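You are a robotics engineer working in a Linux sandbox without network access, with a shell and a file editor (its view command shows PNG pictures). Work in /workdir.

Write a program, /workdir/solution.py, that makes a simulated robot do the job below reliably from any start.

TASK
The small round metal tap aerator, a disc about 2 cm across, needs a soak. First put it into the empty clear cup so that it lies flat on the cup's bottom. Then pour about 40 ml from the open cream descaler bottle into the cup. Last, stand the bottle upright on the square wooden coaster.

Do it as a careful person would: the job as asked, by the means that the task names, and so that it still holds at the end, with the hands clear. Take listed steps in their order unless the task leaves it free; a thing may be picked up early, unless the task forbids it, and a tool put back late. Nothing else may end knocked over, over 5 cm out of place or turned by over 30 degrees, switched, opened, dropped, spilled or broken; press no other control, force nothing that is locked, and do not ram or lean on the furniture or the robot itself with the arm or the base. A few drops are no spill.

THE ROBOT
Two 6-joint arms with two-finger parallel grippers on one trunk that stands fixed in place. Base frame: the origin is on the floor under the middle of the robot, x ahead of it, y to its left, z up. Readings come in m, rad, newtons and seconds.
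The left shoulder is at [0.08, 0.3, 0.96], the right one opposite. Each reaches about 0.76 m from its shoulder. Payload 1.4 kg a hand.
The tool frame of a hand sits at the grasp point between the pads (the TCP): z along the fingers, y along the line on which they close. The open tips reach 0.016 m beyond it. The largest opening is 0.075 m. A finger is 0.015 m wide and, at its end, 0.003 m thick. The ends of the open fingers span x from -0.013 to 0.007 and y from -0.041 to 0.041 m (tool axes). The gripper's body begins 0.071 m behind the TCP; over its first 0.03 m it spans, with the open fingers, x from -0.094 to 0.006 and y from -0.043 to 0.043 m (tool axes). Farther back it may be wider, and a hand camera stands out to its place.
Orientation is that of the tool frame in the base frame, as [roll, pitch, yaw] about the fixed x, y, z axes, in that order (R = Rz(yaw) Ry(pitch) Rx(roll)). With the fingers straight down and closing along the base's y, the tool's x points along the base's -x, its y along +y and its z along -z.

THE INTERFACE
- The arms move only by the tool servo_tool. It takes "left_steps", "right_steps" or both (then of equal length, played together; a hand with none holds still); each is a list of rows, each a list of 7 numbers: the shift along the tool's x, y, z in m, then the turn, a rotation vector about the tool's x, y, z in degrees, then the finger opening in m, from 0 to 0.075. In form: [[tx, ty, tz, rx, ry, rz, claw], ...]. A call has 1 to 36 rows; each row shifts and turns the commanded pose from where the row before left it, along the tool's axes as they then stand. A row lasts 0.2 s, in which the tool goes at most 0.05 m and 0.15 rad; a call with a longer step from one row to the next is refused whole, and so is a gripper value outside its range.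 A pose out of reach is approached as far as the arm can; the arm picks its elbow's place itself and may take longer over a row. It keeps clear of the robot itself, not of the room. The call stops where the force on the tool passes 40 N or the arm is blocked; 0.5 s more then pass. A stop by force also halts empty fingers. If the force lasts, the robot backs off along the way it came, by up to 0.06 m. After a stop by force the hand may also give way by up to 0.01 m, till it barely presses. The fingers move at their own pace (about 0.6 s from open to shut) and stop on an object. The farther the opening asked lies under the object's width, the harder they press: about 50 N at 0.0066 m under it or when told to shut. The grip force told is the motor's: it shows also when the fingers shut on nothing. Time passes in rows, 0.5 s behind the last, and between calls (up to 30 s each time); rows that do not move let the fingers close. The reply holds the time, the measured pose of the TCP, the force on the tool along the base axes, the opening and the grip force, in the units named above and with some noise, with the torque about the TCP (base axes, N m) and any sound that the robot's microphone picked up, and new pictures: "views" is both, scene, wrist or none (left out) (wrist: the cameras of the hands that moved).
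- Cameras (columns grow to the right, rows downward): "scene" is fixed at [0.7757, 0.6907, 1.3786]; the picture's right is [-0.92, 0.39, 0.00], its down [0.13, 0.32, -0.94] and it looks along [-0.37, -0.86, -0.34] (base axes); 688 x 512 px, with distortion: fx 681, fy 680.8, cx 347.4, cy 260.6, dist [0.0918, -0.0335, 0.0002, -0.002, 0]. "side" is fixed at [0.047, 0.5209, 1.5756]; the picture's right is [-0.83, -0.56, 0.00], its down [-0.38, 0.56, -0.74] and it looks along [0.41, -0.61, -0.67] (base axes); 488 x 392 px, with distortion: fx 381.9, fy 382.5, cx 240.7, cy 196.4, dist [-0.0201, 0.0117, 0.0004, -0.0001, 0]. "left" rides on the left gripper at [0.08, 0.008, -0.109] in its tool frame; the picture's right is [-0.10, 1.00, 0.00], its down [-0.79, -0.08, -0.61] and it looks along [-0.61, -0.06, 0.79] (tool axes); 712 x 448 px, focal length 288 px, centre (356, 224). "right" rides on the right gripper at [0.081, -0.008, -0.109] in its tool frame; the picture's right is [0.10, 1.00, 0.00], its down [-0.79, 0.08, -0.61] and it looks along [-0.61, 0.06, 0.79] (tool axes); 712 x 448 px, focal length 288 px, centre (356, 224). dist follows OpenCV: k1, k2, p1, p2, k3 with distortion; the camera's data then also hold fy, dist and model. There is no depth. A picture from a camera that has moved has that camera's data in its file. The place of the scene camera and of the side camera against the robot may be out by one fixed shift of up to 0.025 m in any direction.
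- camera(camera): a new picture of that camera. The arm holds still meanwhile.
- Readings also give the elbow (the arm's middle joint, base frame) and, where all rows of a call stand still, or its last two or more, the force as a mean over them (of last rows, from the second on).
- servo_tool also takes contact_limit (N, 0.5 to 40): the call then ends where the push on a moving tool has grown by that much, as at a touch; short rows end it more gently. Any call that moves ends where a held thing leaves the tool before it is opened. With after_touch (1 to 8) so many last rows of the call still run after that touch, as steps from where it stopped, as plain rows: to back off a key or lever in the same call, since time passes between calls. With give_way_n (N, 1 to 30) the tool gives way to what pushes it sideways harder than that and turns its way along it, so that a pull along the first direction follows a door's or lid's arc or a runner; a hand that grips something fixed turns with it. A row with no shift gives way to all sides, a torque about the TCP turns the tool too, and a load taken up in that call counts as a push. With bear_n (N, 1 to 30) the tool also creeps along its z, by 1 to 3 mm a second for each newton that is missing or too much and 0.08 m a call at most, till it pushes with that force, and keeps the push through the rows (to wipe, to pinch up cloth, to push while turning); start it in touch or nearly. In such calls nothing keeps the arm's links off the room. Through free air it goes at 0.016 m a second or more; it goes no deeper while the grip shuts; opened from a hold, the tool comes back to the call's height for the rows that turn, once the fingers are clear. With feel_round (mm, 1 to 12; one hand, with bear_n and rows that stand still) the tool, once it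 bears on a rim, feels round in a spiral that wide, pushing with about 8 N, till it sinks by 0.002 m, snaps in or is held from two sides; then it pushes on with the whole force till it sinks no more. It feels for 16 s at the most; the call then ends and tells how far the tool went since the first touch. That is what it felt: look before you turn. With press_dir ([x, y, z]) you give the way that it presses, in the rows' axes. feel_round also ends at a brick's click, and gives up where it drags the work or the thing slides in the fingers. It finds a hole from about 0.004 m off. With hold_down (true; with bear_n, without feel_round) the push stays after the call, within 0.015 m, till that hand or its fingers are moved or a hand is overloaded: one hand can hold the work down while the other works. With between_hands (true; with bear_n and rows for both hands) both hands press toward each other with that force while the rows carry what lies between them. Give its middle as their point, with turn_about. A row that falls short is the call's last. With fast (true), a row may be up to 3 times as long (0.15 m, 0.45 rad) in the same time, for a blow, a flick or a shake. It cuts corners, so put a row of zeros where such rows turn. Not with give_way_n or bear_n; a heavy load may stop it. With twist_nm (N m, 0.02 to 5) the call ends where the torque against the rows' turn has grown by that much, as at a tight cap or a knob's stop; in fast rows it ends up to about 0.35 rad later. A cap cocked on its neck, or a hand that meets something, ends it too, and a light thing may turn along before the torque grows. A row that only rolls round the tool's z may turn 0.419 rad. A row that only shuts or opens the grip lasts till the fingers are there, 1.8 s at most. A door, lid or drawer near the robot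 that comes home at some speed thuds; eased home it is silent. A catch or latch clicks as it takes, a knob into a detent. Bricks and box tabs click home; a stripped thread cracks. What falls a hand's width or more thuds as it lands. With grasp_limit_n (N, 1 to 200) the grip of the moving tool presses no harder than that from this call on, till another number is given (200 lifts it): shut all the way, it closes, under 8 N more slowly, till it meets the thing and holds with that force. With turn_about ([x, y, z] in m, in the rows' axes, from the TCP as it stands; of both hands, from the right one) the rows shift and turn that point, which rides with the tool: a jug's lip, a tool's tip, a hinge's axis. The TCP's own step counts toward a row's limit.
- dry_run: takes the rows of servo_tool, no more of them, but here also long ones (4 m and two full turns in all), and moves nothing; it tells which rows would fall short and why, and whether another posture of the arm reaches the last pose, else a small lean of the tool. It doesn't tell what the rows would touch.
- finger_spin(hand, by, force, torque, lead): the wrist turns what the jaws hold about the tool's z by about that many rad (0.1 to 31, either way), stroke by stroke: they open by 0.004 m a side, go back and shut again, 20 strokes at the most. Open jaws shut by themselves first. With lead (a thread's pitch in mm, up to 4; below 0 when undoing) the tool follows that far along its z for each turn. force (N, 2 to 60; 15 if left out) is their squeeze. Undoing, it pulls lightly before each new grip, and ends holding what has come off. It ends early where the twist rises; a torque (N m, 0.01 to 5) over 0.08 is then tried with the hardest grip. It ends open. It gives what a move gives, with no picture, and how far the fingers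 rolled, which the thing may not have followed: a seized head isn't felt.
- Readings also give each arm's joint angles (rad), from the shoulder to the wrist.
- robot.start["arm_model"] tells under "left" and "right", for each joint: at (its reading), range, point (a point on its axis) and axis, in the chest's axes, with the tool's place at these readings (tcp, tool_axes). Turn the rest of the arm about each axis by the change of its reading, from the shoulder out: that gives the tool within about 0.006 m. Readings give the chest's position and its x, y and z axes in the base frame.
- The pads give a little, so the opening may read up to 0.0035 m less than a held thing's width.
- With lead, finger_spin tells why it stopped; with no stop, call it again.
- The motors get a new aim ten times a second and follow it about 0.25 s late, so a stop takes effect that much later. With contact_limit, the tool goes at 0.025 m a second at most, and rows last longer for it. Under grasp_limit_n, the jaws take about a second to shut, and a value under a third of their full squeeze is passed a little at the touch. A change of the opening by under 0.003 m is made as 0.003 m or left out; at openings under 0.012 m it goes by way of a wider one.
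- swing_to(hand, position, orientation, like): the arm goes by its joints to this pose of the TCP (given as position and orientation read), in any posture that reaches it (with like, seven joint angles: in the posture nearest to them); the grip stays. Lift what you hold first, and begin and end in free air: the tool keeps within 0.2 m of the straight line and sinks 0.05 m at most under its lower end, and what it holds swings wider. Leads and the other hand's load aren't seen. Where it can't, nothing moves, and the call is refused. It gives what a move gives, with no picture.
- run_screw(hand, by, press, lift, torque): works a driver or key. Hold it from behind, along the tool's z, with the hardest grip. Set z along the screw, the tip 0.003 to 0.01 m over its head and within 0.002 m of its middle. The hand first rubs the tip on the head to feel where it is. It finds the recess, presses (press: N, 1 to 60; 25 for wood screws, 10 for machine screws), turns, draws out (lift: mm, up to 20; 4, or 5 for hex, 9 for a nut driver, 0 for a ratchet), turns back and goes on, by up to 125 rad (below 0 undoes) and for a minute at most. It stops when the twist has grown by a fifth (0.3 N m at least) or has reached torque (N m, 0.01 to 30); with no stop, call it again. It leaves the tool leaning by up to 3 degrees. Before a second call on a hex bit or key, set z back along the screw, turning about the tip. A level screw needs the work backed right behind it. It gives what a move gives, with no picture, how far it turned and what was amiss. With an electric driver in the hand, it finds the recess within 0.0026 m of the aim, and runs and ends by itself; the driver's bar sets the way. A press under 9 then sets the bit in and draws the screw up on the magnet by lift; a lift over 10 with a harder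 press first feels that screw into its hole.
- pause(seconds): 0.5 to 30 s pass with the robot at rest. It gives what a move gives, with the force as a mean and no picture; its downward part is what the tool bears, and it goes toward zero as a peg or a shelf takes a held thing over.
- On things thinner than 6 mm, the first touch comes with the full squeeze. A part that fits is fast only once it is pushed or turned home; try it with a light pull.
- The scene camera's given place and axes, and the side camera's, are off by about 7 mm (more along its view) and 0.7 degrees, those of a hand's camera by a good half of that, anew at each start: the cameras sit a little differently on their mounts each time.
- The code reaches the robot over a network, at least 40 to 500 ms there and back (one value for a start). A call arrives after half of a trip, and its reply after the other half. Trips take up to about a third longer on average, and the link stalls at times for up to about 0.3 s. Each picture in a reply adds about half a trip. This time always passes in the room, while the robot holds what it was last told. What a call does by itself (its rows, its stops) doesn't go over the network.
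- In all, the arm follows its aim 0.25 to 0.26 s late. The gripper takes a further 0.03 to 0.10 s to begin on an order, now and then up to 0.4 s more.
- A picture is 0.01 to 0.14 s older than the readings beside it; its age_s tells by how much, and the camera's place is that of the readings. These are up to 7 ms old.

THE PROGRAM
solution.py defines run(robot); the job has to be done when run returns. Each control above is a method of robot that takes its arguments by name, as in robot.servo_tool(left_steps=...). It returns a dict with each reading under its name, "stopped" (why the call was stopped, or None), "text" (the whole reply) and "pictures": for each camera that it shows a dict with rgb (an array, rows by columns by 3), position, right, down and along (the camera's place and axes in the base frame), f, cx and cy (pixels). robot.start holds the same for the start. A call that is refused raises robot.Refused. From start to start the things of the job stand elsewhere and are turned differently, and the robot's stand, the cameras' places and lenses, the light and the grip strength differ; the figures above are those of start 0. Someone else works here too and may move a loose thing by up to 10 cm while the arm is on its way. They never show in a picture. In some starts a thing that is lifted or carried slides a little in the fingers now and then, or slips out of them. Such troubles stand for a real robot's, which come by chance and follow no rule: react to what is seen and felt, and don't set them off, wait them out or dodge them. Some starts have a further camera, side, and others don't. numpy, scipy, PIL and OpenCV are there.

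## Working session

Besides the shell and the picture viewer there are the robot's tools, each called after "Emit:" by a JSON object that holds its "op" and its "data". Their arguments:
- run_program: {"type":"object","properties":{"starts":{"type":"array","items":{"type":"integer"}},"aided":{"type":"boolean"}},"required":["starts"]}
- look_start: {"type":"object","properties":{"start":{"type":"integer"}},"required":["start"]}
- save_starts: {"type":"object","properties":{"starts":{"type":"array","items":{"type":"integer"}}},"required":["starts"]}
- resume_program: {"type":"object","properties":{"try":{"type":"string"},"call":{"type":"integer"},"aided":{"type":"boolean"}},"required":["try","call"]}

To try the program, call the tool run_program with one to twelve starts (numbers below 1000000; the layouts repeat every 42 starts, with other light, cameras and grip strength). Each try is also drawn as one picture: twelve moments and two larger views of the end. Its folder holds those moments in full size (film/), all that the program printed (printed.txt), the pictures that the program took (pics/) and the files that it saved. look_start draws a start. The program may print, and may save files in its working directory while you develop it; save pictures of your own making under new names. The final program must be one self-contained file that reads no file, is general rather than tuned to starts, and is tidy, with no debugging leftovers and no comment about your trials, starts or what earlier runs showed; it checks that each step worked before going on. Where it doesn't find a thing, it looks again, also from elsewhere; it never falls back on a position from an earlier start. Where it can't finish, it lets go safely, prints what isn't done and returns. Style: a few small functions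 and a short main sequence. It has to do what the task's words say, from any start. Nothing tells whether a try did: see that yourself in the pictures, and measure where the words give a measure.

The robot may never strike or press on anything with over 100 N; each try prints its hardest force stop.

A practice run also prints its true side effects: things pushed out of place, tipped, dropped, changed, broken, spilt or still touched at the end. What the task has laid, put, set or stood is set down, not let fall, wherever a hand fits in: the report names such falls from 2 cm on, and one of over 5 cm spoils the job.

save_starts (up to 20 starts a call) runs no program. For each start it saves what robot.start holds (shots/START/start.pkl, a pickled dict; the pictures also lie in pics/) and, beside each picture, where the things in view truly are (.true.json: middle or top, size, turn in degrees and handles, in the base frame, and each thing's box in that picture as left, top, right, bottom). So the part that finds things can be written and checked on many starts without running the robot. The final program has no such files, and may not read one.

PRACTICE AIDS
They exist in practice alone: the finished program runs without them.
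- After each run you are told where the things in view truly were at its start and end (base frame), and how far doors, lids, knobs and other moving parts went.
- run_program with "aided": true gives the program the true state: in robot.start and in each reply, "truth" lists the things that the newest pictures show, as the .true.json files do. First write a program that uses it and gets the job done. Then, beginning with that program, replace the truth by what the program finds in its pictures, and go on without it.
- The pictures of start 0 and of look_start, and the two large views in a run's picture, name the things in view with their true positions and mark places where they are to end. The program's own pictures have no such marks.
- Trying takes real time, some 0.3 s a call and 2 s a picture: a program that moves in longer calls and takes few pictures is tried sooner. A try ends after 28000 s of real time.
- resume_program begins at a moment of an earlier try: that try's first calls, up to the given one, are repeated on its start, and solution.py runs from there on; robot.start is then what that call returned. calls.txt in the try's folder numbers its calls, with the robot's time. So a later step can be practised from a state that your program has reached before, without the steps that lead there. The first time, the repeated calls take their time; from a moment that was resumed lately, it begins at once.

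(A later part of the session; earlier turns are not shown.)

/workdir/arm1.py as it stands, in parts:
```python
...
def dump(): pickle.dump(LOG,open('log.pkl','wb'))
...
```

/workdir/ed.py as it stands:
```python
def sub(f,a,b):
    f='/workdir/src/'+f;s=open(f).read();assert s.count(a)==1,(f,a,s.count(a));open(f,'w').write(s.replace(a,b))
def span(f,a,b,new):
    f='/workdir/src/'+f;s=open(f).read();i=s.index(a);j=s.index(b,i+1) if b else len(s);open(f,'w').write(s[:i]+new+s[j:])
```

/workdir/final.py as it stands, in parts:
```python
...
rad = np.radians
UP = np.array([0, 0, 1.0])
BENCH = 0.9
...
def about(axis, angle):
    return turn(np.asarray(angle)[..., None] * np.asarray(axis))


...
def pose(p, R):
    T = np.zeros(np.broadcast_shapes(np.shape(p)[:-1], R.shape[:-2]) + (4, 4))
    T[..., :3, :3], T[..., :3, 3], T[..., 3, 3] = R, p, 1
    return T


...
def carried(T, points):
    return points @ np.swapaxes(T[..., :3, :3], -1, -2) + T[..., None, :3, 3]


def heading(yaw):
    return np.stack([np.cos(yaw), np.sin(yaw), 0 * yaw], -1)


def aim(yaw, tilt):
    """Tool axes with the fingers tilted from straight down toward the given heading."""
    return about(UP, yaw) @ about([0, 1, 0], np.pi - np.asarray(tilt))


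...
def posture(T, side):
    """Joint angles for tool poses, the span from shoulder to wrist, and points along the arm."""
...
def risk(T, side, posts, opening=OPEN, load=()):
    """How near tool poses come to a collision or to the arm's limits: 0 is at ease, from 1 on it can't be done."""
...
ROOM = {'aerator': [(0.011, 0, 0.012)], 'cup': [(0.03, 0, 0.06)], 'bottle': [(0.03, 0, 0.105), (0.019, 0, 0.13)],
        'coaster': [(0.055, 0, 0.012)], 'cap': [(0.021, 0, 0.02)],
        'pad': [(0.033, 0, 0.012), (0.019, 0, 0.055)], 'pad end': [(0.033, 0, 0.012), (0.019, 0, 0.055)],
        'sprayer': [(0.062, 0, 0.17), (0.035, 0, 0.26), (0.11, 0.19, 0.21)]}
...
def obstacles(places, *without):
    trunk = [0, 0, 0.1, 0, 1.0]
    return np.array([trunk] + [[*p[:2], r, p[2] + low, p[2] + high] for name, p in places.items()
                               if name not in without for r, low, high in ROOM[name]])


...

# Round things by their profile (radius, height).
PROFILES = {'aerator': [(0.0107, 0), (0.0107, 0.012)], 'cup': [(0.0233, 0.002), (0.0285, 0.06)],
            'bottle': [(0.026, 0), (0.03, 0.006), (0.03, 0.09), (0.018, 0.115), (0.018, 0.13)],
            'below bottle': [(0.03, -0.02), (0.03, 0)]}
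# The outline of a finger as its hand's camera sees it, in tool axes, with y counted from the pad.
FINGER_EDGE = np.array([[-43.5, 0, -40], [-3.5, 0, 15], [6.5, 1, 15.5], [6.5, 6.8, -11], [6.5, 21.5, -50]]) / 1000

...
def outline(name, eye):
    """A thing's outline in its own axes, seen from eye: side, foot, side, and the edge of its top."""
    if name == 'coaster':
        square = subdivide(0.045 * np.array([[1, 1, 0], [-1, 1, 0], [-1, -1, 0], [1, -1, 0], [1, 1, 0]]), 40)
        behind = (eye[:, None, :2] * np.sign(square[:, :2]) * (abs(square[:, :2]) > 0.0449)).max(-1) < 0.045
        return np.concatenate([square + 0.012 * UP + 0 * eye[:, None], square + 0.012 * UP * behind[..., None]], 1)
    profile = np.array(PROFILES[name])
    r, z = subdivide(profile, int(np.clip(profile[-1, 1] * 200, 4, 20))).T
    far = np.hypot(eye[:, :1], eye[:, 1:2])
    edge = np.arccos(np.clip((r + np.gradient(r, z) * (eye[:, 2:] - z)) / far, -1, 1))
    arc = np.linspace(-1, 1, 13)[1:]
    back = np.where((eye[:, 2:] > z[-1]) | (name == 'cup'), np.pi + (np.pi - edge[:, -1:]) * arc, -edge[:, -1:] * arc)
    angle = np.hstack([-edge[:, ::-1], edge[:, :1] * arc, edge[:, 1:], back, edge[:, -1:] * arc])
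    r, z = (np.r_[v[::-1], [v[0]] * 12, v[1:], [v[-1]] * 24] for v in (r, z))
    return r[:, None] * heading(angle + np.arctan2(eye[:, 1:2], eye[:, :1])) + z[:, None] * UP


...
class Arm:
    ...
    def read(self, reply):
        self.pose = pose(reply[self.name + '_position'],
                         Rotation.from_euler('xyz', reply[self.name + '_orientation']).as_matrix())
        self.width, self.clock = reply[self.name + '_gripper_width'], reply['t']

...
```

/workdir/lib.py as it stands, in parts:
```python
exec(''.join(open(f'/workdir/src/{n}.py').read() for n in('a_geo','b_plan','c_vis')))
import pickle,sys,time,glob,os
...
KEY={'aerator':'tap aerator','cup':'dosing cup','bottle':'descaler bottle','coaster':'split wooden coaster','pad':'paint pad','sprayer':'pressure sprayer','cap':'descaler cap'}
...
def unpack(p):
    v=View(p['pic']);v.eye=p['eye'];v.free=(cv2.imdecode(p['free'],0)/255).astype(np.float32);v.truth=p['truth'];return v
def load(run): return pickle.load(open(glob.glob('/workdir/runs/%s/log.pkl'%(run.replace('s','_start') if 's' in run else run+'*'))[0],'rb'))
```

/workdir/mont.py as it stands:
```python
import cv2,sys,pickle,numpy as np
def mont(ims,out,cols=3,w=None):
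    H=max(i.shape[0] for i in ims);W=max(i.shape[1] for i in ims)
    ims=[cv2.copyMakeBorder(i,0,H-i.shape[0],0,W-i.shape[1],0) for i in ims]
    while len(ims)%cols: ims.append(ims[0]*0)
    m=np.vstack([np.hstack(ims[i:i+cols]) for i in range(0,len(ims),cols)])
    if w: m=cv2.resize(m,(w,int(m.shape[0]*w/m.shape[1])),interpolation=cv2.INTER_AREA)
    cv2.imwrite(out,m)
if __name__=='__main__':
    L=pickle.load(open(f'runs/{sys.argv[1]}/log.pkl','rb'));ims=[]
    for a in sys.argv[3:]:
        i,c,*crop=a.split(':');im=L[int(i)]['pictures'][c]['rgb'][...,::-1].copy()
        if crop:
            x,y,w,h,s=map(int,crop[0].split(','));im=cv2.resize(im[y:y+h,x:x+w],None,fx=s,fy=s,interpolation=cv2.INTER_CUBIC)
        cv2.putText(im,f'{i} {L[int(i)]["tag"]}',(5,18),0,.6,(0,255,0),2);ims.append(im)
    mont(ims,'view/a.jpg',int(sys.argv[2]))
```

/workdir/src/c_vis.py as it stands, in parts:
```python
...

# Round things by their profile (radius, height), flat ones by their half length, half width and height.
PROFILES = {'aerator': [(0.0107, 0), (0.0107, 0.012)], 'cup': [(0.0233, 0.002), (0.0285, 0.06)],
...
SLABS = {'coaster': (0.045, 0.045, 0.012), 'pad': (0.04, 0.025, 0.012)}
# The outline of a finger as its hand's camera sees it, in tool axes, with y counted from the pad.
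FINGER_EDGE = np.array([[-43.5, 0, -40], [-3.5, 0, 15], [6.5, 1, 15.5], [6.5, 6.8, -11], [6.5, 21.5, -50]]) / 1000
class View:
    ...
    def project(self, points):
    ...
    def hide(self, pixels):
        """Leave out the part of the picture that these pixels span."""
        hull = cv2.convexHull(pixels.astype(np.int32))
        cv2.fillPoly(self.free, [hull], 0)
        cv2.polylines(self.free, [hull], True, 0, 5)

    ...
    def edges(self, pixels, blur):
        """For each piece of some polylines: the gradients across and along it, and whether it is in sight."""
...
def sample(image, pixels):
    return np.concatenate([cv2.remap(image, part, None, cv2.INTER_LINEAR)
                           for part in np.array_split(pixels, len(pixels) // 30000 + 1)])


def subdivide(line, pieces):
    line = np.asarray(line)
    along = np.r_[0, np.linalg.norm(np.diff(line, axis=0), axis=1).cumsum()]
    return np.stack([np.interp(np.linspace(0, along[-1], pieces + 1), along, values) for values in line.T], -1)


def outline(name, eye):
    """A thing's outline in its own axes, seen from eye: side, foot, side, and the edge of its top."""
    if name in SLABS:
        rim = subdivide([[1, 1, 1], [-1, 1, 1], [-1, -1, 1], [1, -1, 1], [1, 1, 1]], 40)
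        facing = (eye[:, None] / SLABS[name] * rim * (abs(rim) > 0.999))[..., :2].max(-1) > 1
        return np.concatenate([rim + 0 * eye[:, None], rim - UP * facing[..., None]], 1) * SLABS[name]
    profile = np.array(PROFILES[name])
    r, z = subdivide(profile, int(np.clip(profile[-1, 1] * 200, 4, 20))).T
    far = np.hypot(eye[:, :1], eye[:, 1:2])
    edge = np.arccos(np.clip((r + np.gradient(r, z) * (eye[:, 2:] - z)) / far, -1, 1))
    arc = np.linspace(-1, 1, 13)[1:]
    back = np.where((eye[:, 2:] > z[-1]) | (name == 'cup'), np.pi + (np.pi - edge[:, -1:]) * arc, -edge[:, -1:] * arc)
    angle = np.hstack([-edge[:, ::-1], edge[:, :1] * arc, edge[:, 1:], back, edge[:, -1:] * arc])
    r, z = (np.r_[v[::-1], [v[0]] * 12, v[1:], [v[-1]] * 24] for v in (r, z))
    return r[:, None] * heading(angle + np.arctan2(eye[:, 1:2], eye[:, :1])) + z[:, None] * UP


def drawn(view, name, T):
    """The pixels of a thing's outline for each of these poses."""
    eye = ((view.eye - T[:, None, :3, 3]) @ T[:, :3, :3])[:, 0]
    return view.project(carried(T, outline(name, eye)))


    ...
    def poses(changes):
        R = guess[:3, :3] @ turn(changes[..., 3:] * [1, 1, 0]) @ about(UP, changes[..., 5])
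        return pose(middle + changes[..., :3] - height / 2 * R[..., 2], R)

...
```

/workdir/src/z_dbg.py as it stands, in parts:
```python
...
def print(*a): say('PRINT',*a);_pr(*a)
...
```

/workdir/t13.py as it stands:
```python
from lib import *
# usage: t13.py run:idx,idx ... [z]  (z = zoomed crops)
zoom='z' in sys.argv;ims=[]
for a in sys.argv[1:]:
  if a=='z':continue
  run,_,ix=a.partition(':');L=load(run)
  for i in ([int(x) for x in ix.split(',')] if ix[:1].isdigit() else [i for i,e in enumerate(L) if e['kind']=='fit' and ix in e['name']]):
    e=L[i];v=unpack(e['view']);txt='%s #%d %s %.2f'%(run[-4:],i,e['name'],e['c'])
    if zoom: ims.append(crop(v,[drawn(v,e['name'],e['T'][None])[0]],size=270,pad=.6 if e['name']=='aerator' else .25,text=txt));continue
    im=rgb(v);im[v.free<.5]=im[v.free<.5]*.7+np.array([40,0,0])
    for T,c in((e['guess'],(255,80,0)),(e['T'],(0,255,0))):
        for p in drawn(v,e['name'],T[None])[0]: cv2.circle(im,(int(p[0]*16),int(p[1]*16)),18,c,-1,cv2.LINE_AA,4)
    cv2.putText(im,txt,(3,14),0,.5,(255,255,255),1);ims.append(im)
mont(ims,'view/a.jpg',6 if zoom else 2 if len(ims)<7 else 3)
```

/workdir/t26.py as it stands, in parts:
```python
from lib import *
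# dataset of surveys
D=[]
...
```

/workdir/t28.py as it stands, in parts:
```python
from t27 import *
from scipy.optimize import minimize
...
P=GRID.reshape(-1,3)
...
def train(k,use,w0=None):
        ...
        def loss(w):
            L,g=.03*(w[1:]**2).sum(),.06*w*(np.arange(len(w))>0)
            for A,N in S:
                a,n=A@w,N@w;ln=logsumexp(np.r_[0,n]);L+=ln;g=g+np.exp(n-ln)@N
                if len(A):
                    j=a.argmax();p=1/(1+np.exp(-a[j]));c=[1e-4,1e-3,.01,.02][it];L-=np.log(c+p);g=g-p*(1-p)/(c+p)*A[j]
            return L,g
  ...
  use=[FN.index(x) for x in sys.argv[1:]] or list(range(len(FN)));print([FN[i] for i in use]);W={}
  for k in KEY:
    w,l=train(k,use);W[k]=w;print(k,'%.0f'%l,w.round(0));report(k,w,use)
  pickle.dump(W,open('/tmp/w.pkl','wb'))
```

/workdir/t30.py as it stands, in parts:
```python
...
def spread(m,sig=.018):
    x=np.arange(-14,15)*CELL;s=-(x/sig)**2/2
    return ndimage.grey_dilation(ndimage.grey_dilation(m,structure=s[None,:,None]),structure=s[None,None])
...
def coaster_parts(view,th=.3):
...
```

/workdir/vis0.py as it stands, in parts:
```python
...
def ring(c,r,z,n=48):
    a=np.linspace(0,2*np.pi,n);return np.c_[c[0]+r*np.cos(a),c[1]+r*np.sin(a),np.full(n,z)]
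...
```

```bash
cd /workdir; cat > t31.py <<'E'
from t30 import *
ims=[]
for n,e in D:
    V=[unpack(p) for p in e['views']];t=e['truth'];C=[coaster_parts(v).astype(np.float32) for v in V]
    f=lambda s,tp,sd,r,wi,wo:(8*(s-tp).clip(0)+15*(sd-(tp+r)/2).clip(0))*wi*wo
    S=[spread(f(*c)) for c in C];tot=sum(S);d=np.linalg.norm(P[:,:2]-t['coaster']['centre'][:2],axis=1)
    o=n
    for mask in(d<.05,d>.09):
        y,i=np.unravel_index(np.where(mask,tot.reshape(24,-1),-9).argmax(),(24,len(P)));o+=' | %s %s'%(P[i,:2].round(2),np.array([s[y].flat[i] for s in S]).round(0).astype(int))
    print(o,'pad',t['pad']['centre'][:2],'bottle',t['bottle']['centre'][:2])
E
python3 t31.py
```

```text
013s1a | [ 0.52 -0.35] [1 5 2 3 2 3] | [ 0.69 -0.07] [2 2 2 2 3 3] pad [0.53, 0.083] bottle [0.743, -0.171]
013s13a | [ 0.5 -0.2] [0 3 1 1 1 0] | [0.67 0.2 ] [4 1 2 3 2 3] pad [0.48, 0.129] bottle [0.695, -0.291]
013s2a | [ 0.49 -0.27] [0 2 2 1 3 2] | [ 0.58 -0.23] [0 1 2 2 2 2] pad [0.48, 0.111] bottle [0.651, -0.279]
013s3a | [ 0.52 -0.08] [0 0 1 1 5 0] | [0.7  0.07] [0 2 4 2 3 2] pad [0.53, 0.241] bottle [0.718, 0.011]
013s4a | [ 0.47 -0.06] [0 3 3 4 3 3] | [0.75 0.15] [3 4 3 1 2 4] pad [0.48, 0.316] bottle [0.736, -0.042]
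014s16a | [ 0.5 -0.2] [0 3 2 1 3 4] | [ 0.65 -0.17] [3 4 5 4 2 2] pad [0.53, 0.135] bottle [0.644, -0.136]
014s16b | [ 0.5 -0.2] [0 3 2 1 3 4] | [ 0.64 -0.17] [3 4 4 4 2 1] pad [0.528, 0.135] bottle [0.644, -0.136]
014s2a | [ 0.49 -0.27] [0 2 2 1 3 2] | [ 0.58 -0.23] [0 2 2 2 2 2] pad [0.48, 0.111] bottle [0.651, -0.279]
014s2b | [ 0.49 -0.27] [0 1 2 1 3 2] | [ 0.58 -0.22] [0 1 2 2 2 2] pad [0.479, 0.114] bottle [0.651, -0.279]
014s4a | [ 0.47 -0.06] [0 3 3 3 3 3] | [0.75 0.15] [3 4 3 1 2 4] pad [0.48, 0.316] bottle [0.736, -0.042]
014s4b | [ 0.47 -0.06] [0 3 3 3 3 3] | [0.75 0.16] [4 3 3 2 2 4] pad [0.48, 0.316] bottle [0.765, -0.05]
014s5a | [ 0.59 -0.17] [1 4 5 3 3 5] | [ 0.55 -0.11] [0 3 5 2 2 4] pad [0.53, 0.249] bottle [0.719, -0.106]
014s8a | [ 0.53 -0.01] [2 4 4 1 3 2] | [ 0.73 -0.09] [4 5 4 0 1 2] pad [0.53, 0.312] bottle [0.708, -0.057]
014s8b | [ 0.54 -0.01] [1 4 4 2 3 2] | [ 0.73 -0.08] [4 5 4 0 1 2] pad [0.53, 0.312] bottle [0.708, -0.057]
```

```bash
cd /workdir; python3 - <<'E'
from ed import *
span('c_vis.py',"# Round things by their profile","# The outline of a finger",'''# Round things by their profile (radius, height).
PROFILES = {'aerator': [(0.0107, 0), (0.0107, 0.012)], 'cup': [(0.0233, 0.002), (0.0285, 0.06)],
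            'bottle': [(0.026, 0), (0.03, 0.006), (0.03, 0.09), (0.018, 0.115), (0.018, 0.13)],
            'below bottle': [(0.03, -0.02), (0.03, 0)], 'cap': [(0.02, 0), (0.02, 0.02)],
            'sprayer': [(0.056, 0), (0.062, 0.01), (0.062, 0.13), (0.03, 0.17)]}
''')
span('c_vis.py',"    if name in SLABS:","    profile = np.array",'''    if name == 'coaster':
        rim = subdivide([[1, 1, 1], [-1, 1, 1], [-1, -1, 1], [1, -1, 1], [1, 1, 1]], 40)
        facing = (eye[:, None] * rim * (abs(rim) > 0.999))[..., :2].max(-1) > 0.045
        return np.concatenate([rim + 0 * eye[:, None], rim - UP * facing[..., None]], 1) * [0.045, 0.045, 0.012]
''')
sub('c_vis.py','''def drawn(view, name, T):
    """The pixels of a thing's outline for each of these poses."""
    eye = ((view.eye - T[:, None, :3, 3]) @ T[:, :3, :3])[:, 0]
    return view.project(carried(T, outline(name, eye)))
''','''def drawn(view, name, T, pieces=None):
    """The pixels of a thing's outline for each of these poses."""
    line = outline(name, ((view.eye - T[:, None, :3, 3]) @ T[:, :3, :3])[:, 0])
    if pieces:
        line = line[:, np.linspace(0, line.shape[1] - 1, pieces + 1).round().astype(int)]
    return view.project(carried(T, line))
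''')
E
cat > src/e_find.py <<'E'


# ---------------------------------------------------------------- finding things on the bench

CELL = 0.005
GRID = np.stack(np.meshgrid(np.arange(0.33, 0.9, CELL), np.arange(-0.66, 0.44, CELL), [BENCH], indexing='ij'), -1)[:, :, 0]
SPINS = rad(np.arange(0, 360, 15))
TONES = np.float32([[1, 1, 1], [-8, 0, 8], [-8, -5, 8], [8, -13, 5]])  # bright, grey, grey for its brightness, red
# How much each cue of round_cues speaks for a thing.
LOOKS = {}


def tones(view):
    """The picture in tones, and how much each pixel looks like the bench's wood."""
    image, bench = cv2.GaussianBlur(view.light, (0, 0), 0.8) @ TONES.T, view.project(GRID[16:90:2, 54:194:2])
    wood = np.median(sample(image, bench)[sample(view.free, bench) > 0.9], 0)
    return image, np.exp(-(((image - wood) / np.float32([2, 2, 1.5, 0.5])) ** 2).sum(-1) / 2)


def round_cues(view, name):
    """The cells where a round thing might stand, and for each: its edges, its contrast and the wood in and about it."""
    pixels = drawn(view, name, pose(GRID.reshape(-1, 3), np.eye(3)), 24)
    across, along, seen = view.edges(pixels, 1.3 if view.focal[0] < 450 else 2.2)
    edge = np.tanh((np.log1p((across ** 2).sum(-1)) - np.log1p((along ** 2).sum(-1))) / 1.5) * seen
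    cells = np.flatnonzero(edge.mean(1) >= min(edge.mean(1).max(), 0.2))
    edge, pixels, (image, wood) = edge[cells], pixels[cells], tones(view)
    inner, outer = (pixels + part * (pixels - pixels.mean(1, keepdims=True)) for part in (-0.4, 0.4))
    contrast = np.tanh(sample(image, inner) - sample(image, outer))
    contrast *= (sample(view.free, inner) * sample(view.free, outer))[..., None]
    return cells, np.column_stack([np.ones(len(cells)), edge.mean(1), edge.reshape(-1, 4, 6).mean(2).min(1),
                                   contrast.mean(1), abs(contrast[..., :2]).mean(1),
                                   sample(wood, inner).mean(1), sample(wood, outer).mean(1)])


def box_means(view, image, height, box, hole=(0, 0, 0)):
    """For each spin and cell, the image's mean over a level box (middle, half length, half width) less a hole."""
    def cover(points, middle, *half):
        return ((half - abs(points[..., :2] - [middle, 0])) / CELL + 0.5).clip(0, 1).prod(-1) * (half[0] > 0)

    flat, near = sample(image * view.free, view.project(GRID + height * UP)), GRID[:29, :29] - GRID[14, 14]
    kernels = [cover(near @ R, *box) - cover(near @ R, *hole) for R in about(UP, SPINS)]
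    return np.array([cv2.filter2D(flat, -1, kernel / kernel.sum()) for kernel in kernels])


def evidence(view, name):
    """For each spin and cell of the bench, how much this view speaks for the thing standing there."""
    if name == 'pad':
        red = ((view.light @ np.float32([1, -2, 1]) - 0.15) / 0.25).clip(0, 1)
        return 8 * (box_means(view, red, 0.015, (0, 0.04, 0.025))
                    - box_means(view, red, 0.015, (0, 0.065, 0.05), (0, 0.045, 0.03))).clip(0)
    if name == 'coaster':  # wood, with a dark split and dark sides
        size = int(view.focal[0] / 25) * 2 + 1
        dark = np.tanh((cv2.morphologyEx(view.light[..., 1], cv2.MORPH_BLACKHAT, np.ones((size, size))) / 0.3) ** 2)
        dark = cv2.GaussianBlur(dark * (view.light[..., 0] - view.light[..., 2] > 0.25), (0, 0), view.focal[0] / 300)
        split, top = (0.022, 0.018, 0.004), (0, 0.037, 0.037)
        side = box_means(view, dark, 0.006, (0.045, 0.005, 0.04)).reshape(4, 6, *GRID.shape[:2]).max(0)
        return COASTER(box_means(view, dark, 0.012, split), np.tile(side, (4, 1, 1)), box_means(view, dark, 0.012, top, split),
                       box_means(view, dark, 0, (0, 0.067, 0.067), (0, 0.055, 0.055)), box_means(view, tones(view)[1], 0.012, top))
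    cells, cues = round_cues(view, name)
    scores = np.zeros((1,) + GRID.shape[:2], np.float32)
    scores.flat[cells] = (cues @ LOOKS[name] + 4).clip(0, 8)
    return scores


def locate(views, name, places):
    """Where the views best agree on a thing, its spin and how sure that is; it is then hidden in each view."""
    maps, slack = [evidence(view, name) for view in views], -(np.arange(-14, 15) * CELL / 0.018) ** 2 / 2
    total = sum(ndimage.grey_dilation(ndimage.grey_dilation(m, structure=slack[None, :, None]),
                                      structure=slack[None, None]) for m in maps)
    for other, place in places.items():
        if {name, other} not in ({'aerator', 'cup'}, {'bottle', 'coaster'}):
            total[:, np.linalg.norm(GRID - place, axis=-1) < ROOM[name][0][0] + ROOM[other][0][0] - 0.025] = 0
    spin, *cell = np.unravel_index(total.argmax(), total.shape)
    foot = GRID[tuple(cell)]
    for view, scores in zip(views, maps):
        scores = scores[spin] - (np.linalg.norm(GRID - foot, axis=-1) / 0.018) ** 2 / 2
        if name in ('bottle', 'cap', 'sprayer') and scores.max() > 0.5:
            view.hide(drawn(view, name, pose(GRID.reshape(-1, 3)[[scores.argmax()]], np.eye(3)))[0])
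    return foot, SPINS[spin], total.max()
E
sed -i "s/'c_vis')/'c_vis','e_find')/" lib.py
cat > t27.py <<'E'
from lib import *
D=pickle.load(open('surveys.pkl','rb'));os.makedirs('/tmp/fe',exist_ok=True)
for n,e in D[int(sys.argv[1])::2]:
    if os.path.exists('/tmp/fe/%s.pkl'%n): continue
    t0=time.time();V=[unpack(p) for p in e['views']]
    R={k:[(c.astype(np.int32)[:,None],F.astype(np.float16)) for c,F in(round_cues(v,k) for v in V)] for k in KEY if k in PROFILES}
    pickle.dump(R,open('/tmp/fe/%s.pkl'%n,'wb'));print(n,time.time()-t0,flush=True)
E
python3 - <<'E'
s=open('t28.py').read()
s=s.replace("from t27 import *","from lib import *\nFN='1 edge weak dB dG dP dR aB aG in_wood out_wood'.split()").replace("for k in KEY:\n    w,l","for k in [k for k in KEY if k in PROFILES]:\n    w,l").replace("L,g=.03*(w[1:]**2).sum(),.06*w","L,g=.05*(w[1:]**2).sum(),.1*w").replace("print(k,'%.0f'%l,w.round(0))","w=W[k]=w.round();print(k,'%.0f'%l,w.astype(int).tolist())")
open('t28.py','w').write(s)
E
rm -rf /tmp/fe; export OMP_NUM_THREADS=1; (timeout 300 python3 t27.py 0 & timeout 300 python3 t27.py 1; wait) | tail -1; timeout 250 python3 t28.py
```

```text
014s8a 7.460556268692017
['1', 'edge', 'weak', 'dB', 'dG', 'dP', 'dR', 'aB', 'aG', 'in_wood', 'out_wood']
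aerator 97 [-17, 11, 4, 2, 1, 2, 2, -5, 8, -6, 7]
   true [20. 22. 22. 23. 27. 27.] false [4. 7. 8. 8.] margin [14. 16. 17. 19. 23.] err [13. 14. 14. 19. 24.]
cup 151 [-12, 12, 8, -2, 1, 7, -2, -11, -2, -1, 5]
   true [ 2.  7.  8.  9. 16. 17.] false [4. 5. 5. 5.] margin [-0.  2.  6.  7. 11.] err [12. 12. 12. 14. 24.]
bottle 154 [-20, 13, 10, 0, 2, 1, -3, 4, 0, 1, 9]
   true [13. 18. 18. 20. 21. 22.] false [10. 12. 12. 12.] margin [ 8. 10. 11. 12. 14.] err [20. 21. 21. 21. 25.]
sprayer 184 [-10, 19, 1, 9, 0, 7, 2, -6, -5, 3, -7]
   true [ 4.  7. 11. 13. 13. 13.] false [5. 5. 6. 7.] margin [0. 6. 8. 8. 9.] err [20. 25. 27. 28. 30.]
cap 49 [-14, 6, 7, 2, -2, 5, 6, 3, -4, -4, 2]
   true [14. 16. 16. 20. 26.] false [3. 5. 5. 6.] margin [ 8. 12. 13. 17. 21.] err [ 5.  7. 11. 15. 27.]
```

```bash
cd /workdir; python3 - <<'E'
from ed import *
span('e_find.py',"def round_cues","def box_means",'''def round_cues(view, name):
    """Cells where a round thing might stand, with cues: edges, contrast, and how plain and wooden it is in and about it."""
    pixels = drawn(view, name, pose(GRID.reshape(-1, 3), np.eye(3)), 24)
    across, along, seen = view.edges(pixels, 1.3 if view.focal[0] < 450 else 2.2)
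    edge = np.tanh((np.log1p((across ** 2).sum(-1)) - np.log1p((along ** 2).sum(-1))) / 1.5) * seen
    cells = np.flatnonzero(edge.mean(1) >= min(edge.mean(1).max(), 0.2))
    edge, pixels, (image, wood) = edge[cells], pixels[cells], tones(view)
    rings = [pixels + part * (pixels - pixels.mean(1, keepdims=True)) for part in (-0.4, 0.4)]
    inner, outer = (sample(image, ring) for ring in rings)
    contrast = np.tanh(inner - outer) * (sample(view.free, rings[0]) * sample(view.free, rings[1]))[..., None]
    return cells, np.column_stack([np.ones(len(cells)), edge.mean(1), edge.reshape(-1, 4, 6).mean(2).min(1),
                                   contrast.mean(1), abs(contrast[..., :3]).mean(1),
                                   *(np.tanh(ring.std(1).mean(1)) for ring in (inner, outer)),
                                   *(sample(wood, ring).mean(1) for ring in rings)])


''')
E
sed -i "s/aB aG in_wood/aB aG aP in_sp out_sp in_wood/" t28.py
rm -rf /tmp/fe; export OMP_NUM_THREADS=1; (timeout 300 python3 t27.py 0 & timeout 300 python3 t27.py 1; wait) | tail -1; timeout 250 python3 t28.py
cat > setw.py <<'E'
import pickle
from ed import *
W=pickle.load(open('/tmp/w.pkl','rb'))
span('e_find.py','LOOKS = {','\n\n\ndef tones','LOOKS = {'+',\n         '.join("'%s': %s"%(k,W[k].astype(int).tolist()) for k in W)+'}')
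E
python3 setw.py
cat > t31.py <<'E'
from lib import *
D=pickle.load(open('surveys.pkl','rb'));P=GRID.reshape(-1,3);slack=-(np.arange(-14,15)*CELL/.018)**2/2
spread=lambda m:ndimage.grey_dilation(ndimage.grey_dilation(m,structure=slack[None,:,None]),structure=slack[None,None])
COASTER=lambda *a:a
Fs=dict(a=lambda s,sd,tp,r,w:(8*(s-tp).clip(0)+8*(sd-(tp+r)/2).clip(0))*w,
 b=lambda s,sd,tp,r,w:16*np.sqrt((s-tp).clip(0)*(sd-(tp+r)/2).clip(0))*w,
 c=lambda s,sd,tp,r,w:16*np.sqrt((s-2*tp).clip(0)*(sd-(tp+r)).clip(0))*w,
 d=lambda s,sd,tp,r,w:(10*(s-tp).clip(0,.3)+8*(sd-tp-r).clip(0))*w,
 e=lambda s,sd,tp,r,w:(20*(s-tp).clip(0,.2)+5*(sd-tp-r).clip(0))*w*np.exp(-5*tp),
 f=lambda s,sd,tp,r,w:16*np.sqrt((s-tp).clip(0)*(sd-(tp+r)/2+.1).clip(0))*w*np.exp(-5*tp))
R={}
for n,e in D:
    if n[-1]=='b' or n[:5] in('013s2','013s4'): continue
    V=[unpack(p) for p in e['views']];t=e['truth'];places={}
    for k in('bottle','sprayer','cap'): places[k]=locate(V,k,places)[0]
    C=[evidence(v,'coaster') for v in V];d=np.linalg.norm(P[:,:2]-t['coaster']['centre'][:2],axis=1)
    for nm,f in Fs.items():
        m=sum(spread(f(*c)) for c in C).max(0).ravel();i=np.where(d<.05,m,-9).argmax();j=np.where(d>.09,m,-9).argmax();R.setdefault(nm,[]).append('%.0f/%.0f(%d)'%(m[i],m[j],d[i]*1e3)+(str(P[j,:2].round(2)) if m[j]>.7*m[i] else ''))
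for k in R: print(k,*R[k])
E
python3 t31.py
```

```text
014s8b 8.325552701950073
['1', 'edge', 'weak', 'dB', 'dG', 'dP', 'dR', 'aB', 'aG', 'aP', 'in_sp', 'out_sp', 'in_wood', 'out_wood']
aerator 88 [-14, 8, 3, 3, 1, 2, 2, -2, 7, 2, 3, -9, -6, 5]
   true [17. 20. 21. 22. 25. 25.] false [2. 5. 5. 5.] margin [13. 16. 17. 21. 22.] err [13. 14. 14. 20. 24.]
cup 135 [-9, 11, 7, -3, 0, 4, 1, -11, -1, 7, -6, -2, 0, 1]
   true [ 6. 12. 16. 16. 18. 18.] false [4. 5. 5. 6.] margin [ 6.  7. 14. 14. 14.] err [12. 12. 13. 14. 22.]
bottle 152 [-23, 14, 9, 0, 2, 1, -3, 3, -1, 2, 1, 2, 1, 10]
   true [12. 18. 19. 21. 21. 22.] false [10. 11. 11. 12.] margin [ 7. 10. 10. 12. 15.] err [20. 21. 21. 25. 28.]
sprayer 169 [-23, 17, 2, 10, 3, 7, 2, -7, -1, -1, 6, 7, 3, -6]
   true [ 5. 13. 13. 15. 16. 16.] false [6. 7. 8. 9.] margin [ 0.  9.  9. 10. 11.] err [16. 21. 21. 23. 25.]
cap 49 [-14, 5, 8, 2, -3, 5, 6, 3, -4, 2, 1, -1, -4, 2]
   true [19. 21. 22. 29. 34.] false [ 6.  7.  7. 10.] margin [ 9. 15. 17. 24. 27.] err [ 5.  7. 11. 15. 29.]Traceback (most recent call last):
  File "/workdir/t31.py", line 16, in <module>
    C=[evidence(v,'coaster') for v in V];d=np.linalg.norm(P[:,:2]-t['coaster']['centre'][:2],axis=1)
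       ~~~~~~~~^^^^^^^^^^^^^
  File "<string>", line 597, in evidence
NameError: name 'COASTER' is not defined
```

```bash
cd /workdir; sed -i 's/^COASTER=lambda \*a:a/import lib;lib.COASTER=lambda *a:a/' t31.py; python3 t31.py
```

```text
a 27/27(49)[ 0.65 -0.04] 11/32(39)[0.66 0.21] 15/21(14)[0.57 0.22] 20/27(49)[ 0.58 -0.17] 17/22(27)[ 0.57 -0.22] 21/26(19)[0.73 0.27] 26/29(49)[ 0.67 -0.07] 27/29(44)[ 0.64 -0.04]
b 27/26(49)[ 0.65 -0.04] 10/31(49)[0.66 0.21] 12/20(49)[0.57 0.22] 18/26(49)[ 0.58 -0.16] 14/21(6)[ 0.58 -0.22] 19/25(37)[0.73 0.27] 23/27(28)[ 0.65 -0.09] 21/27(47)[ 0.64 -0.04]
c 12/12(49)[ 0.6  -0.28] 6/19(32)[0.66 0.2 ] 6/12(49)[0.57 0.22] 6/15(49)[0.52 0.06] 5/10(48)[ 0.58 -0.21] 8/14(42)[0.53 0.28] 11/16(48)[ 0.59 -0.09] 10/16(49)[0.55 0.25]
d 16/18(49)[ 0.67 -0.17] 8/25(41)[0.62 0.25] 12/18(21)[ 0.55 -0.29] 13/21(4)[ 0.58 -0.17] 12/16(11)[ 0.59 -0.21] 16/20(16)[0.55 0.32] 20/23(12)[ 0.59 -0.09] 20/24(49)[ 0.63 -0.05]
e 5/10(49)[ 0.59 -0.27] 6/16(45)[0.69 0.18] 8/12(46)[0.67 0.08] 5/13(49)[ 0.61 -0.21] 4/10(48)[ 0.58 -0.2 ] 9/14(47)[0.54 0.28] 9/17(48)[ 0.59 -0.09] 10/15(49)[0.56 0.24]
f 8/12(49)[ 0.59 -0.27] 6/17(36)[0.67 0.19] 9/12(49)[0.67 0.08] 6/14(49)[ 0.61 -0.21] 5/11(47)[ 0.57 -0.21] 9/14(45)[0.53 0.27] 11/17(48)[0.62 0.24] 12/16(48)[0.56 0.25]
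```

```bash
cd /workdir; cat > t32.py <<'E'
from lib import *
D=dict(pickle.load(open('surveys.pkl','rb')));ims=[]
for n in('013s13a','014s5a'):
    V=[unpack(p) for p in D[n]['views']];places={}
    for k in('bottle','sprayer','cap'): places[k]=locate(V,k,places)[0]
    for view in V:
        size = int(view.focal[0] / 25) * 2 + 1
        dark = np.tanh((cv2.morphologyEx(view.light[..., 1], cv2.MORPH_BLACKHAT, np.ones((size, size))) / 0.3) ** 2)
        dark = cv2.GaussianBlur(dark * (view.light[..., 0] - view.light[..., 2] > 0.25), (0, 0), view.focal[0] / 300)
        im=np.dstack([1-view.free,tones(view)[1]*.6,dark]).astype(np.float32)
        ims.append(cv2.resize((sample(im,view.project(GRID+.012*UP))*255).clip(0,255).astype(np.uint8)[::-1,::-1],None,fx=2,fy=2))
mont(ims,'view/a.jpg',3)
E
python3 t32.py
```

```text
(no output)
```

View /workdir/view/a.jpg

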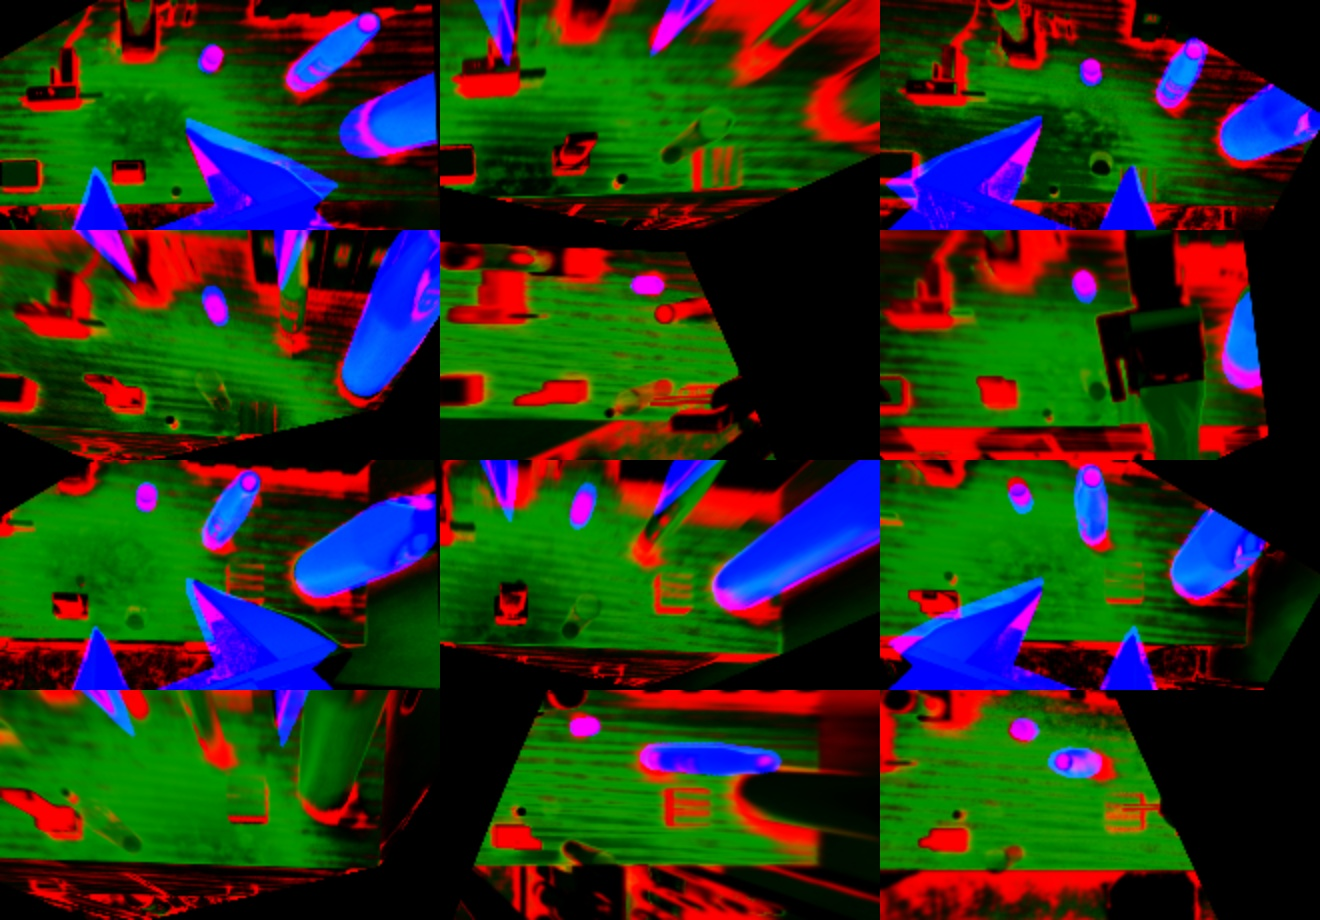

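```bash
cd /workdir; python3 - <<'E'
from ed import *
sub('c_vis.py',"        return np.concatenate([rim + 0 * eye[:, None], rim - UP * facing[..., None]], 1) * [0.045, 0.045, 0.012]","        return np.concatenate([rim - UP * facing[..., None], rim + 0 * eye[:, None]], 1) * [0.045, 0.045, 0.012]")
span('e_find.py',"SPINS = ","TONES","")
span('e_find.py',"def round_cues",None,'''def dark_line(view, T, start, end, flanks):
    """For each pose, how clearly a dark line runs from start to end between lighter flanks, on any side of a square."""
    lines = np.linspace(start, end, 6) + np.array([*flanks, *np.outer([-0.2, 0, 0.2], np.subtract(*flanks))])[:, None]
    points = carried(pose(0 * UP, about(UP, rad([0, 90, 180, 270]))), lines.reshape(-1, 3)).reshape(-1, 3)
    light = sample(view.light[..., 1], view.project(carried(T, points))).reshape(-1, 4, 5, 6)
    return np.tanh((light[:, :, :2].min(2) - light[:, :, 2:].min(2)) / 0.2).mean(2).max(1)


def cues(view, name, spin):
    """Cells where a thing might stand, with cues: edges, contrast, and how plain and wooden it is in and about it."""
    T = pose(GRID.reshape(-1, 3), about(UP, spin))
    pixels = view.project(carried(T, SQUARE)) if name == 'coaster' else drawn(view, name, T, 24)
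    across, along, seen = view.edges(pixels, 1.3 if view.focal[0] < 450 else 2.2)
    edge = np.tanh((np.log1p((across ** 2).sum(-1)) - np.log1p((along ** 2).sum(-1))) / 1.5) * seen
    cells = np.flatnonzero(edge.mean(1) >= min(edge.mean(1).max(), 0.2))
    edge, pixels, T, (image, wood) = edge[cells], pixels[cells], T[cells], tones(view)
    rings = [pixels + part * (pixels - pixels.mean(1, keepdims=True)) for part in (-0.4, 0.4)]
    inner, outer = (sample(image, ring) for ring in rings)
    contrast = np.tanh(inner - outer) * (sample(view.free, rings[0]) * sample(view.free, rings[1]))[..., None]
    columns = [np.ones(len(T)), edge.mean(1), edge.reshape(-1, 4, 6).mean(2).min(1), contrast.mean(1),
               abs(contrast[..., :3]).mean(1), *(np.tanh(ring.std(1).mean(1)) for ring in (inner, outer)),
               *(sample(wood, ring).mean(1) for ring in rings)]
    if name == 'coaster':  # it has a dark split and dark sides
        columns += [dark_line(view, T, [0.012, 0, 0.012], [0.04, 0, 0.012], [[0, 0.007, 0], [0, -0.007, 0]]),
                    dark_line(view, T, [0.045, -0.04, 0.006], [0.045, 0.04, 0.006], [[-0.01, 0, 0.006], [0.01, 0, -0.006]])]
    return cells, np.column_stack(columns)


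def evidence(view, name, spin):
    """For each cell of the bench, how much this view speaks for the thing standing there."""
    if name == 'pad':  # a red oblong
        red = ((view.light @ np.float32([1, -2, 1]) - 0.15) / 0.25).clip(0, 1) * view.free
        size = (abs((GRID[:29, :29] - GRID[14, 14]) @ about(UP, spin))[..., :2] - [0.04, 0.025]).max(-1)
        kernel = sum(sign * part / part.sum() for sign, part in ((1, size < 0), (-1, abs(size - 0.015) < 0.01)))
        return 8 * cv2.filter2D(sample(red, view.project(GRID + 0.015 * UP)), -1, kernel).clip(0)
    cells, found = cues(view, name, spin)
    scores = np.zeros(GRID.shape[:2], np.float32)
    scores.flat[cells] = (found @ LOOKS[name] + 4).clip(0, 8)
    return scores


def locate(views, name, places):
    """Where the views best agree on a thing, its spin and how sure that is. Each view may be a few cm out."""
    slack = -(np.arange(-14, 15) * CELL / 0.018) ** 2 / 2
    spins = rad({'coaster': np.arange(0, 90, 11.25), 'pad': np.arange(0, 180, 15)}.get(name, [0]))
    total = sum(ndimage.grey_dilation(ndimage.grey_dilation([evidence(view, name, spin) for spin in spins],
                                                            structure=slack[None, :, None]), structure=slack[None, None])
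                for view in views)
    for other, place in places.items():
        if {name, other} not in ({'aerator', 'cup'}, {'bottle', 'coaster'}):
            total[:, np.linalg.norm(GRID - place, axis=-1) < ROOM[name][0][0] + ROOM[other][0][0] - 0.025] = 0
    spin, *cell = np.unravel_index(total.argmax(), total.shape)
    return GRID[tuple(cell)], spins[spin], total.max()
''')
sub('e_find.py',"TONES = ","SQUARE = subdivide([[1, 1, 1], [-1, 1, 1], [-1, -1, 1], [1, -1, 1], [1, 1, 1]], 24) * [0.045, 0.045, 0.012]\nTONES = ")
s=open('t27.py').read()
s=s.replace("R={k:[(c.astype(np.int32)[:,None],F.astype(np.float16)) for c,F in(round_cues(v,k) for v in V)] for k in KEY if k in PROFILES}","R={k:[(np.concatenate([c for c,_ in C]).astype(np.int32)[:,None],np.concatenate([F for _,F in C]).astype(np.float16)) for C in([cues(v,k,s) for s in rad(np.arange(0,90,11.25 if k=='coaster' else 99))] for v in V)] for k in KEY if k!='pad'}")
open('t27.py','w').write(s)
s=open('t28.py').read()
s=s.replace("for k in [k for k in KEY if k in PROFILES]:\n","for k in [k for k in KEY if k!='pad']:\n    use=list(range(len(FN)+2*(k=='coaster')))\n").replace("w[2]=6\n","w[2]=4;w[-2:]=7;w[0]=-16\n")
open('t28.py','w').write(s)
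E
rm -rf /tmp/fe; export OMP_NUM_THREADS=1; (timeout 300 python3 t27.py 0 & timeout 300 python3 t27.py 1; wait) | tail -1; timeout 250 python3 t28.py | grep -A1 coaster; python3 setw.py
```

```text
014s8b 17.044889211654663
coaster 135 [-23, 6, 1, 2, -4, 4, 4, -3, 4, -4, -5, 2, 5, 5, 9, 10]
   true [ 2. 15. 21. 25. 26. 26.] false [4. 5. 8. 9.] margin [-1. 12. 15. 24. 25.] err [14. 17. 17. 18. 50.]
```

```bash
cd /workdir; python3 - <<'E'
from ed import *
span('e_find.py',"def locate(",None,'''def votes(view, name):
    """A view's evidence for each spin and cell, spread because the view may be a few centimetres out."""
    slack = -(np.arange(-14, 15) * CELL / 0.018) ** 2 / 2
    scores = np.array([evidence(view, name, spin) for spin in SPINS.get(name, [0])])
    return ndimage.grey_dilation(ndimage.grey_dilation(scores, structure=slack[None, :, None]), structure=slack[None, None])


def find_things(views, names):
    """The feet of those of the named things that the views agree on; the clearest take their places first."""
    for view, name in product(views, names):
        if name not in view.cache:
            view.cache[name] = votes(view, name)
    totals, places = {name: sum(view.cache[name] for view in views) for name in names}, {}
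    while totals and max(total.max() for total in totals.values()) > SURE:
        name = max(totals, key=lambda name: totals[name].max())
        spin, row, column = np.unravel_index(totals[name].argmax(), totals.pop(name).shape)
        places[name] = foot = GRID[row, column]
        if name == 'pad':
            places['pad'], places['pad end'] = (foot + end * heading(SPINS[name][spin]) for end in (-0.018, 0.018))
        for other, total in totals.items():
            if {name, other} not in ({'aerator', 'cup'}, {'bottle', 'coaster'}):
                total[:, np.linalg.norm(GRID - foot, axis=-1) < ROOM[name][0][0] + ROOM[other][0][0] - 0.02] = 0
    return places
''')
sub('e_find.py',"SQUARE = ","SPINS = {'coaster': rad(np.arange(0, 90, 11.25)), 'pad': rad(np.arange(0, 180, 15))}\nSQUARE = ")
sub('e_find.py',"\n\n\ndef tones","""
SURE = 7.5  # the votes that a thing needs
CLEAR = {'aerator': 1.3, 'cup': 0.7, 'bottle': 0.9, 'coaster': 0.5}\n\n\ndef tones""")
sub('e_find.py',"of round_cues speaks","speaks")
E
cat > t31.py <<'E'
from lib import *
D=pickle.load(open('surveys.pkl','rb'))
for n,e in D[int(sys.argv[1])::2]:
    if len(sys.argv)>2 and not any(n.startswith(a) for a in sys.argv[2:]): continue
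    V=[unpack(p) for p in e['views']];t=e['truth'];t0=time.time();P=find_things(V,list(KEY))
    if 'pad' in P: P['pad']=(P['pad']+P['pad end'])/2
    print(n,' '.join('%s %s(%d)'%(k[:3],'-' if k not in P else '?' if k not in t else '%.0f'%(1e3*np.linalg.norm((P[k]-t[k]['centre'])[:2])),sum(v.cache[k] for v in V).max()) for k in KEY),'%.0fs'%(time.time()-t0),flush=True)
E
export OMP_NUM_THREADS=1; (python3 t31.py 0 & python3 t31.py 1; wait) | sort
python3 - <<'E'
from lib import *
for x,y,z,yaw,tilt,roll in[(0.331, 0.244, 1.158, -23.7, 33.5, -15),(.29,.3,1.13,-35,25,0),(.3,.16,1.12,0,25,0),(.42,.2,1.1,-10,25,0),(.45,.3,1.1,-50,25,0),(.45,.12,1.12,0,30,0)]:
    T=pose([x,y,z],aim(rad(yaw),rad(tilt))@about(UP,rad(roll)));print(posture(T,1)[0].round(2),risk(T,1,obstacles({})).round(2))
d=pickle.load(open('shots/11/start.pkl','rb'));print(d['right_position'],d['right_orientation'],d['right_joint angles'],d['left_position'])
print(sorted({(round(pickle.load(open(f'shots/{s}/start.pkl','rb'))['right_position'][2],2)) for s in range(32)}))
E
```

```text
013s13a aer 14(27) cup 13(21) bot 20(11) coa -(3) pad 11(32) spr 12(13) cap ?(29) 18s
013s1a aer 14(21) cup 12(26) bot 25(21) coa 7(17) pad 20(28) spr -(4) cap ?(13) 18s
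013s2a aer 13(25) cup 4(16) bot 28(21) coa 4(25) pad 12(31) spr 11(15) cap ?(17) 17s
013s3a aer 20(17) cup 22(12) bot 2(22) coa 18(14) pad 10(22) spr 16(17) cap 11(21) 18s
013s4a aer 1(33) cup 12(30) bot 6(24) coa 10(24) pad 13(34) spr 7(15) cap ?(28) 15s
014s16a aer 6(25) cup 9(37) bot 7(44) coa 6(27) pad 5(34) spr 11(30) cap ?(26) 16s
014s16b aer -(3) cup 5(37) bot 4(46) coa 7(25) pad 2(34) spr 11(29) cap 5(29) 17s
014s2a aer 13(25) cup 4(15) bot 21(23) coa 4(24) pad 12(31) spr 10(17) cap ?(17) 17s
014s2b aer 13(21) cup -(6) bot 21(25) coa 4(23) pad 12(29) spr 25(18) cap 29(18) 17s
014s4a aer 1(33) cup 12(30) bot 6(24) coa 10(25) pad 13(33) spr 11(17) cap ?(29) 15s
014s4b aer 11(14) cup 12(29) bot 7(21) coa 13(25) pad 13(36) spr 21(15) cap 15(34) 15s
014s5a aer 24(19) cup 16(17) bot 8(20) coa 11(33) pad 23(37) spr 23(13) cap ?(23) 15s
014s8a aer 3(24) cup 2(18) bot 4(18) coa 14(34) pad 12(27) spr 8(14) cap ?(19) 16s
014s8b aer -(0) cup 3(18) bot 12(18) coa 17(34) pad 12(27) spr 12(16) cap 11(22) 17s
[-0.1  -0.11  1.23  1.46 -0.17  0.  ] 0.48
[ 0.08 -0.16  1.34  1.62 -0.27  0.65] 1.54
[-0.59 -0.03  1.28  1.52  0.24 -0.54] 0.91
[-0.28  0.28  1.03  1.4   0.04 -0.1 ] 0.11
[ 0.06  0.51  0.66  1.7  -0.35  0.89] 2.09
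[-0.48  0.67  0.32  1.68  0.23 -0.42] 1.96
[0.2366, -0.463, 1.0345] [-3.133, 0.0, 3.138] [-0.632, 0.024, 0.0, 1.583, 1.529, 1.578, -0.628] [0.3056, 0.2999, 1.033]
[0.88, 0.89, 1.03]
```

```bash
cd /workdir; python3 t13.py 014s4:7,8,11,14,17,20,21,22 014s5:7,8,9,46 014s8:8,10,11,13 013s3:7,8 z
```

```text
(no output)
```

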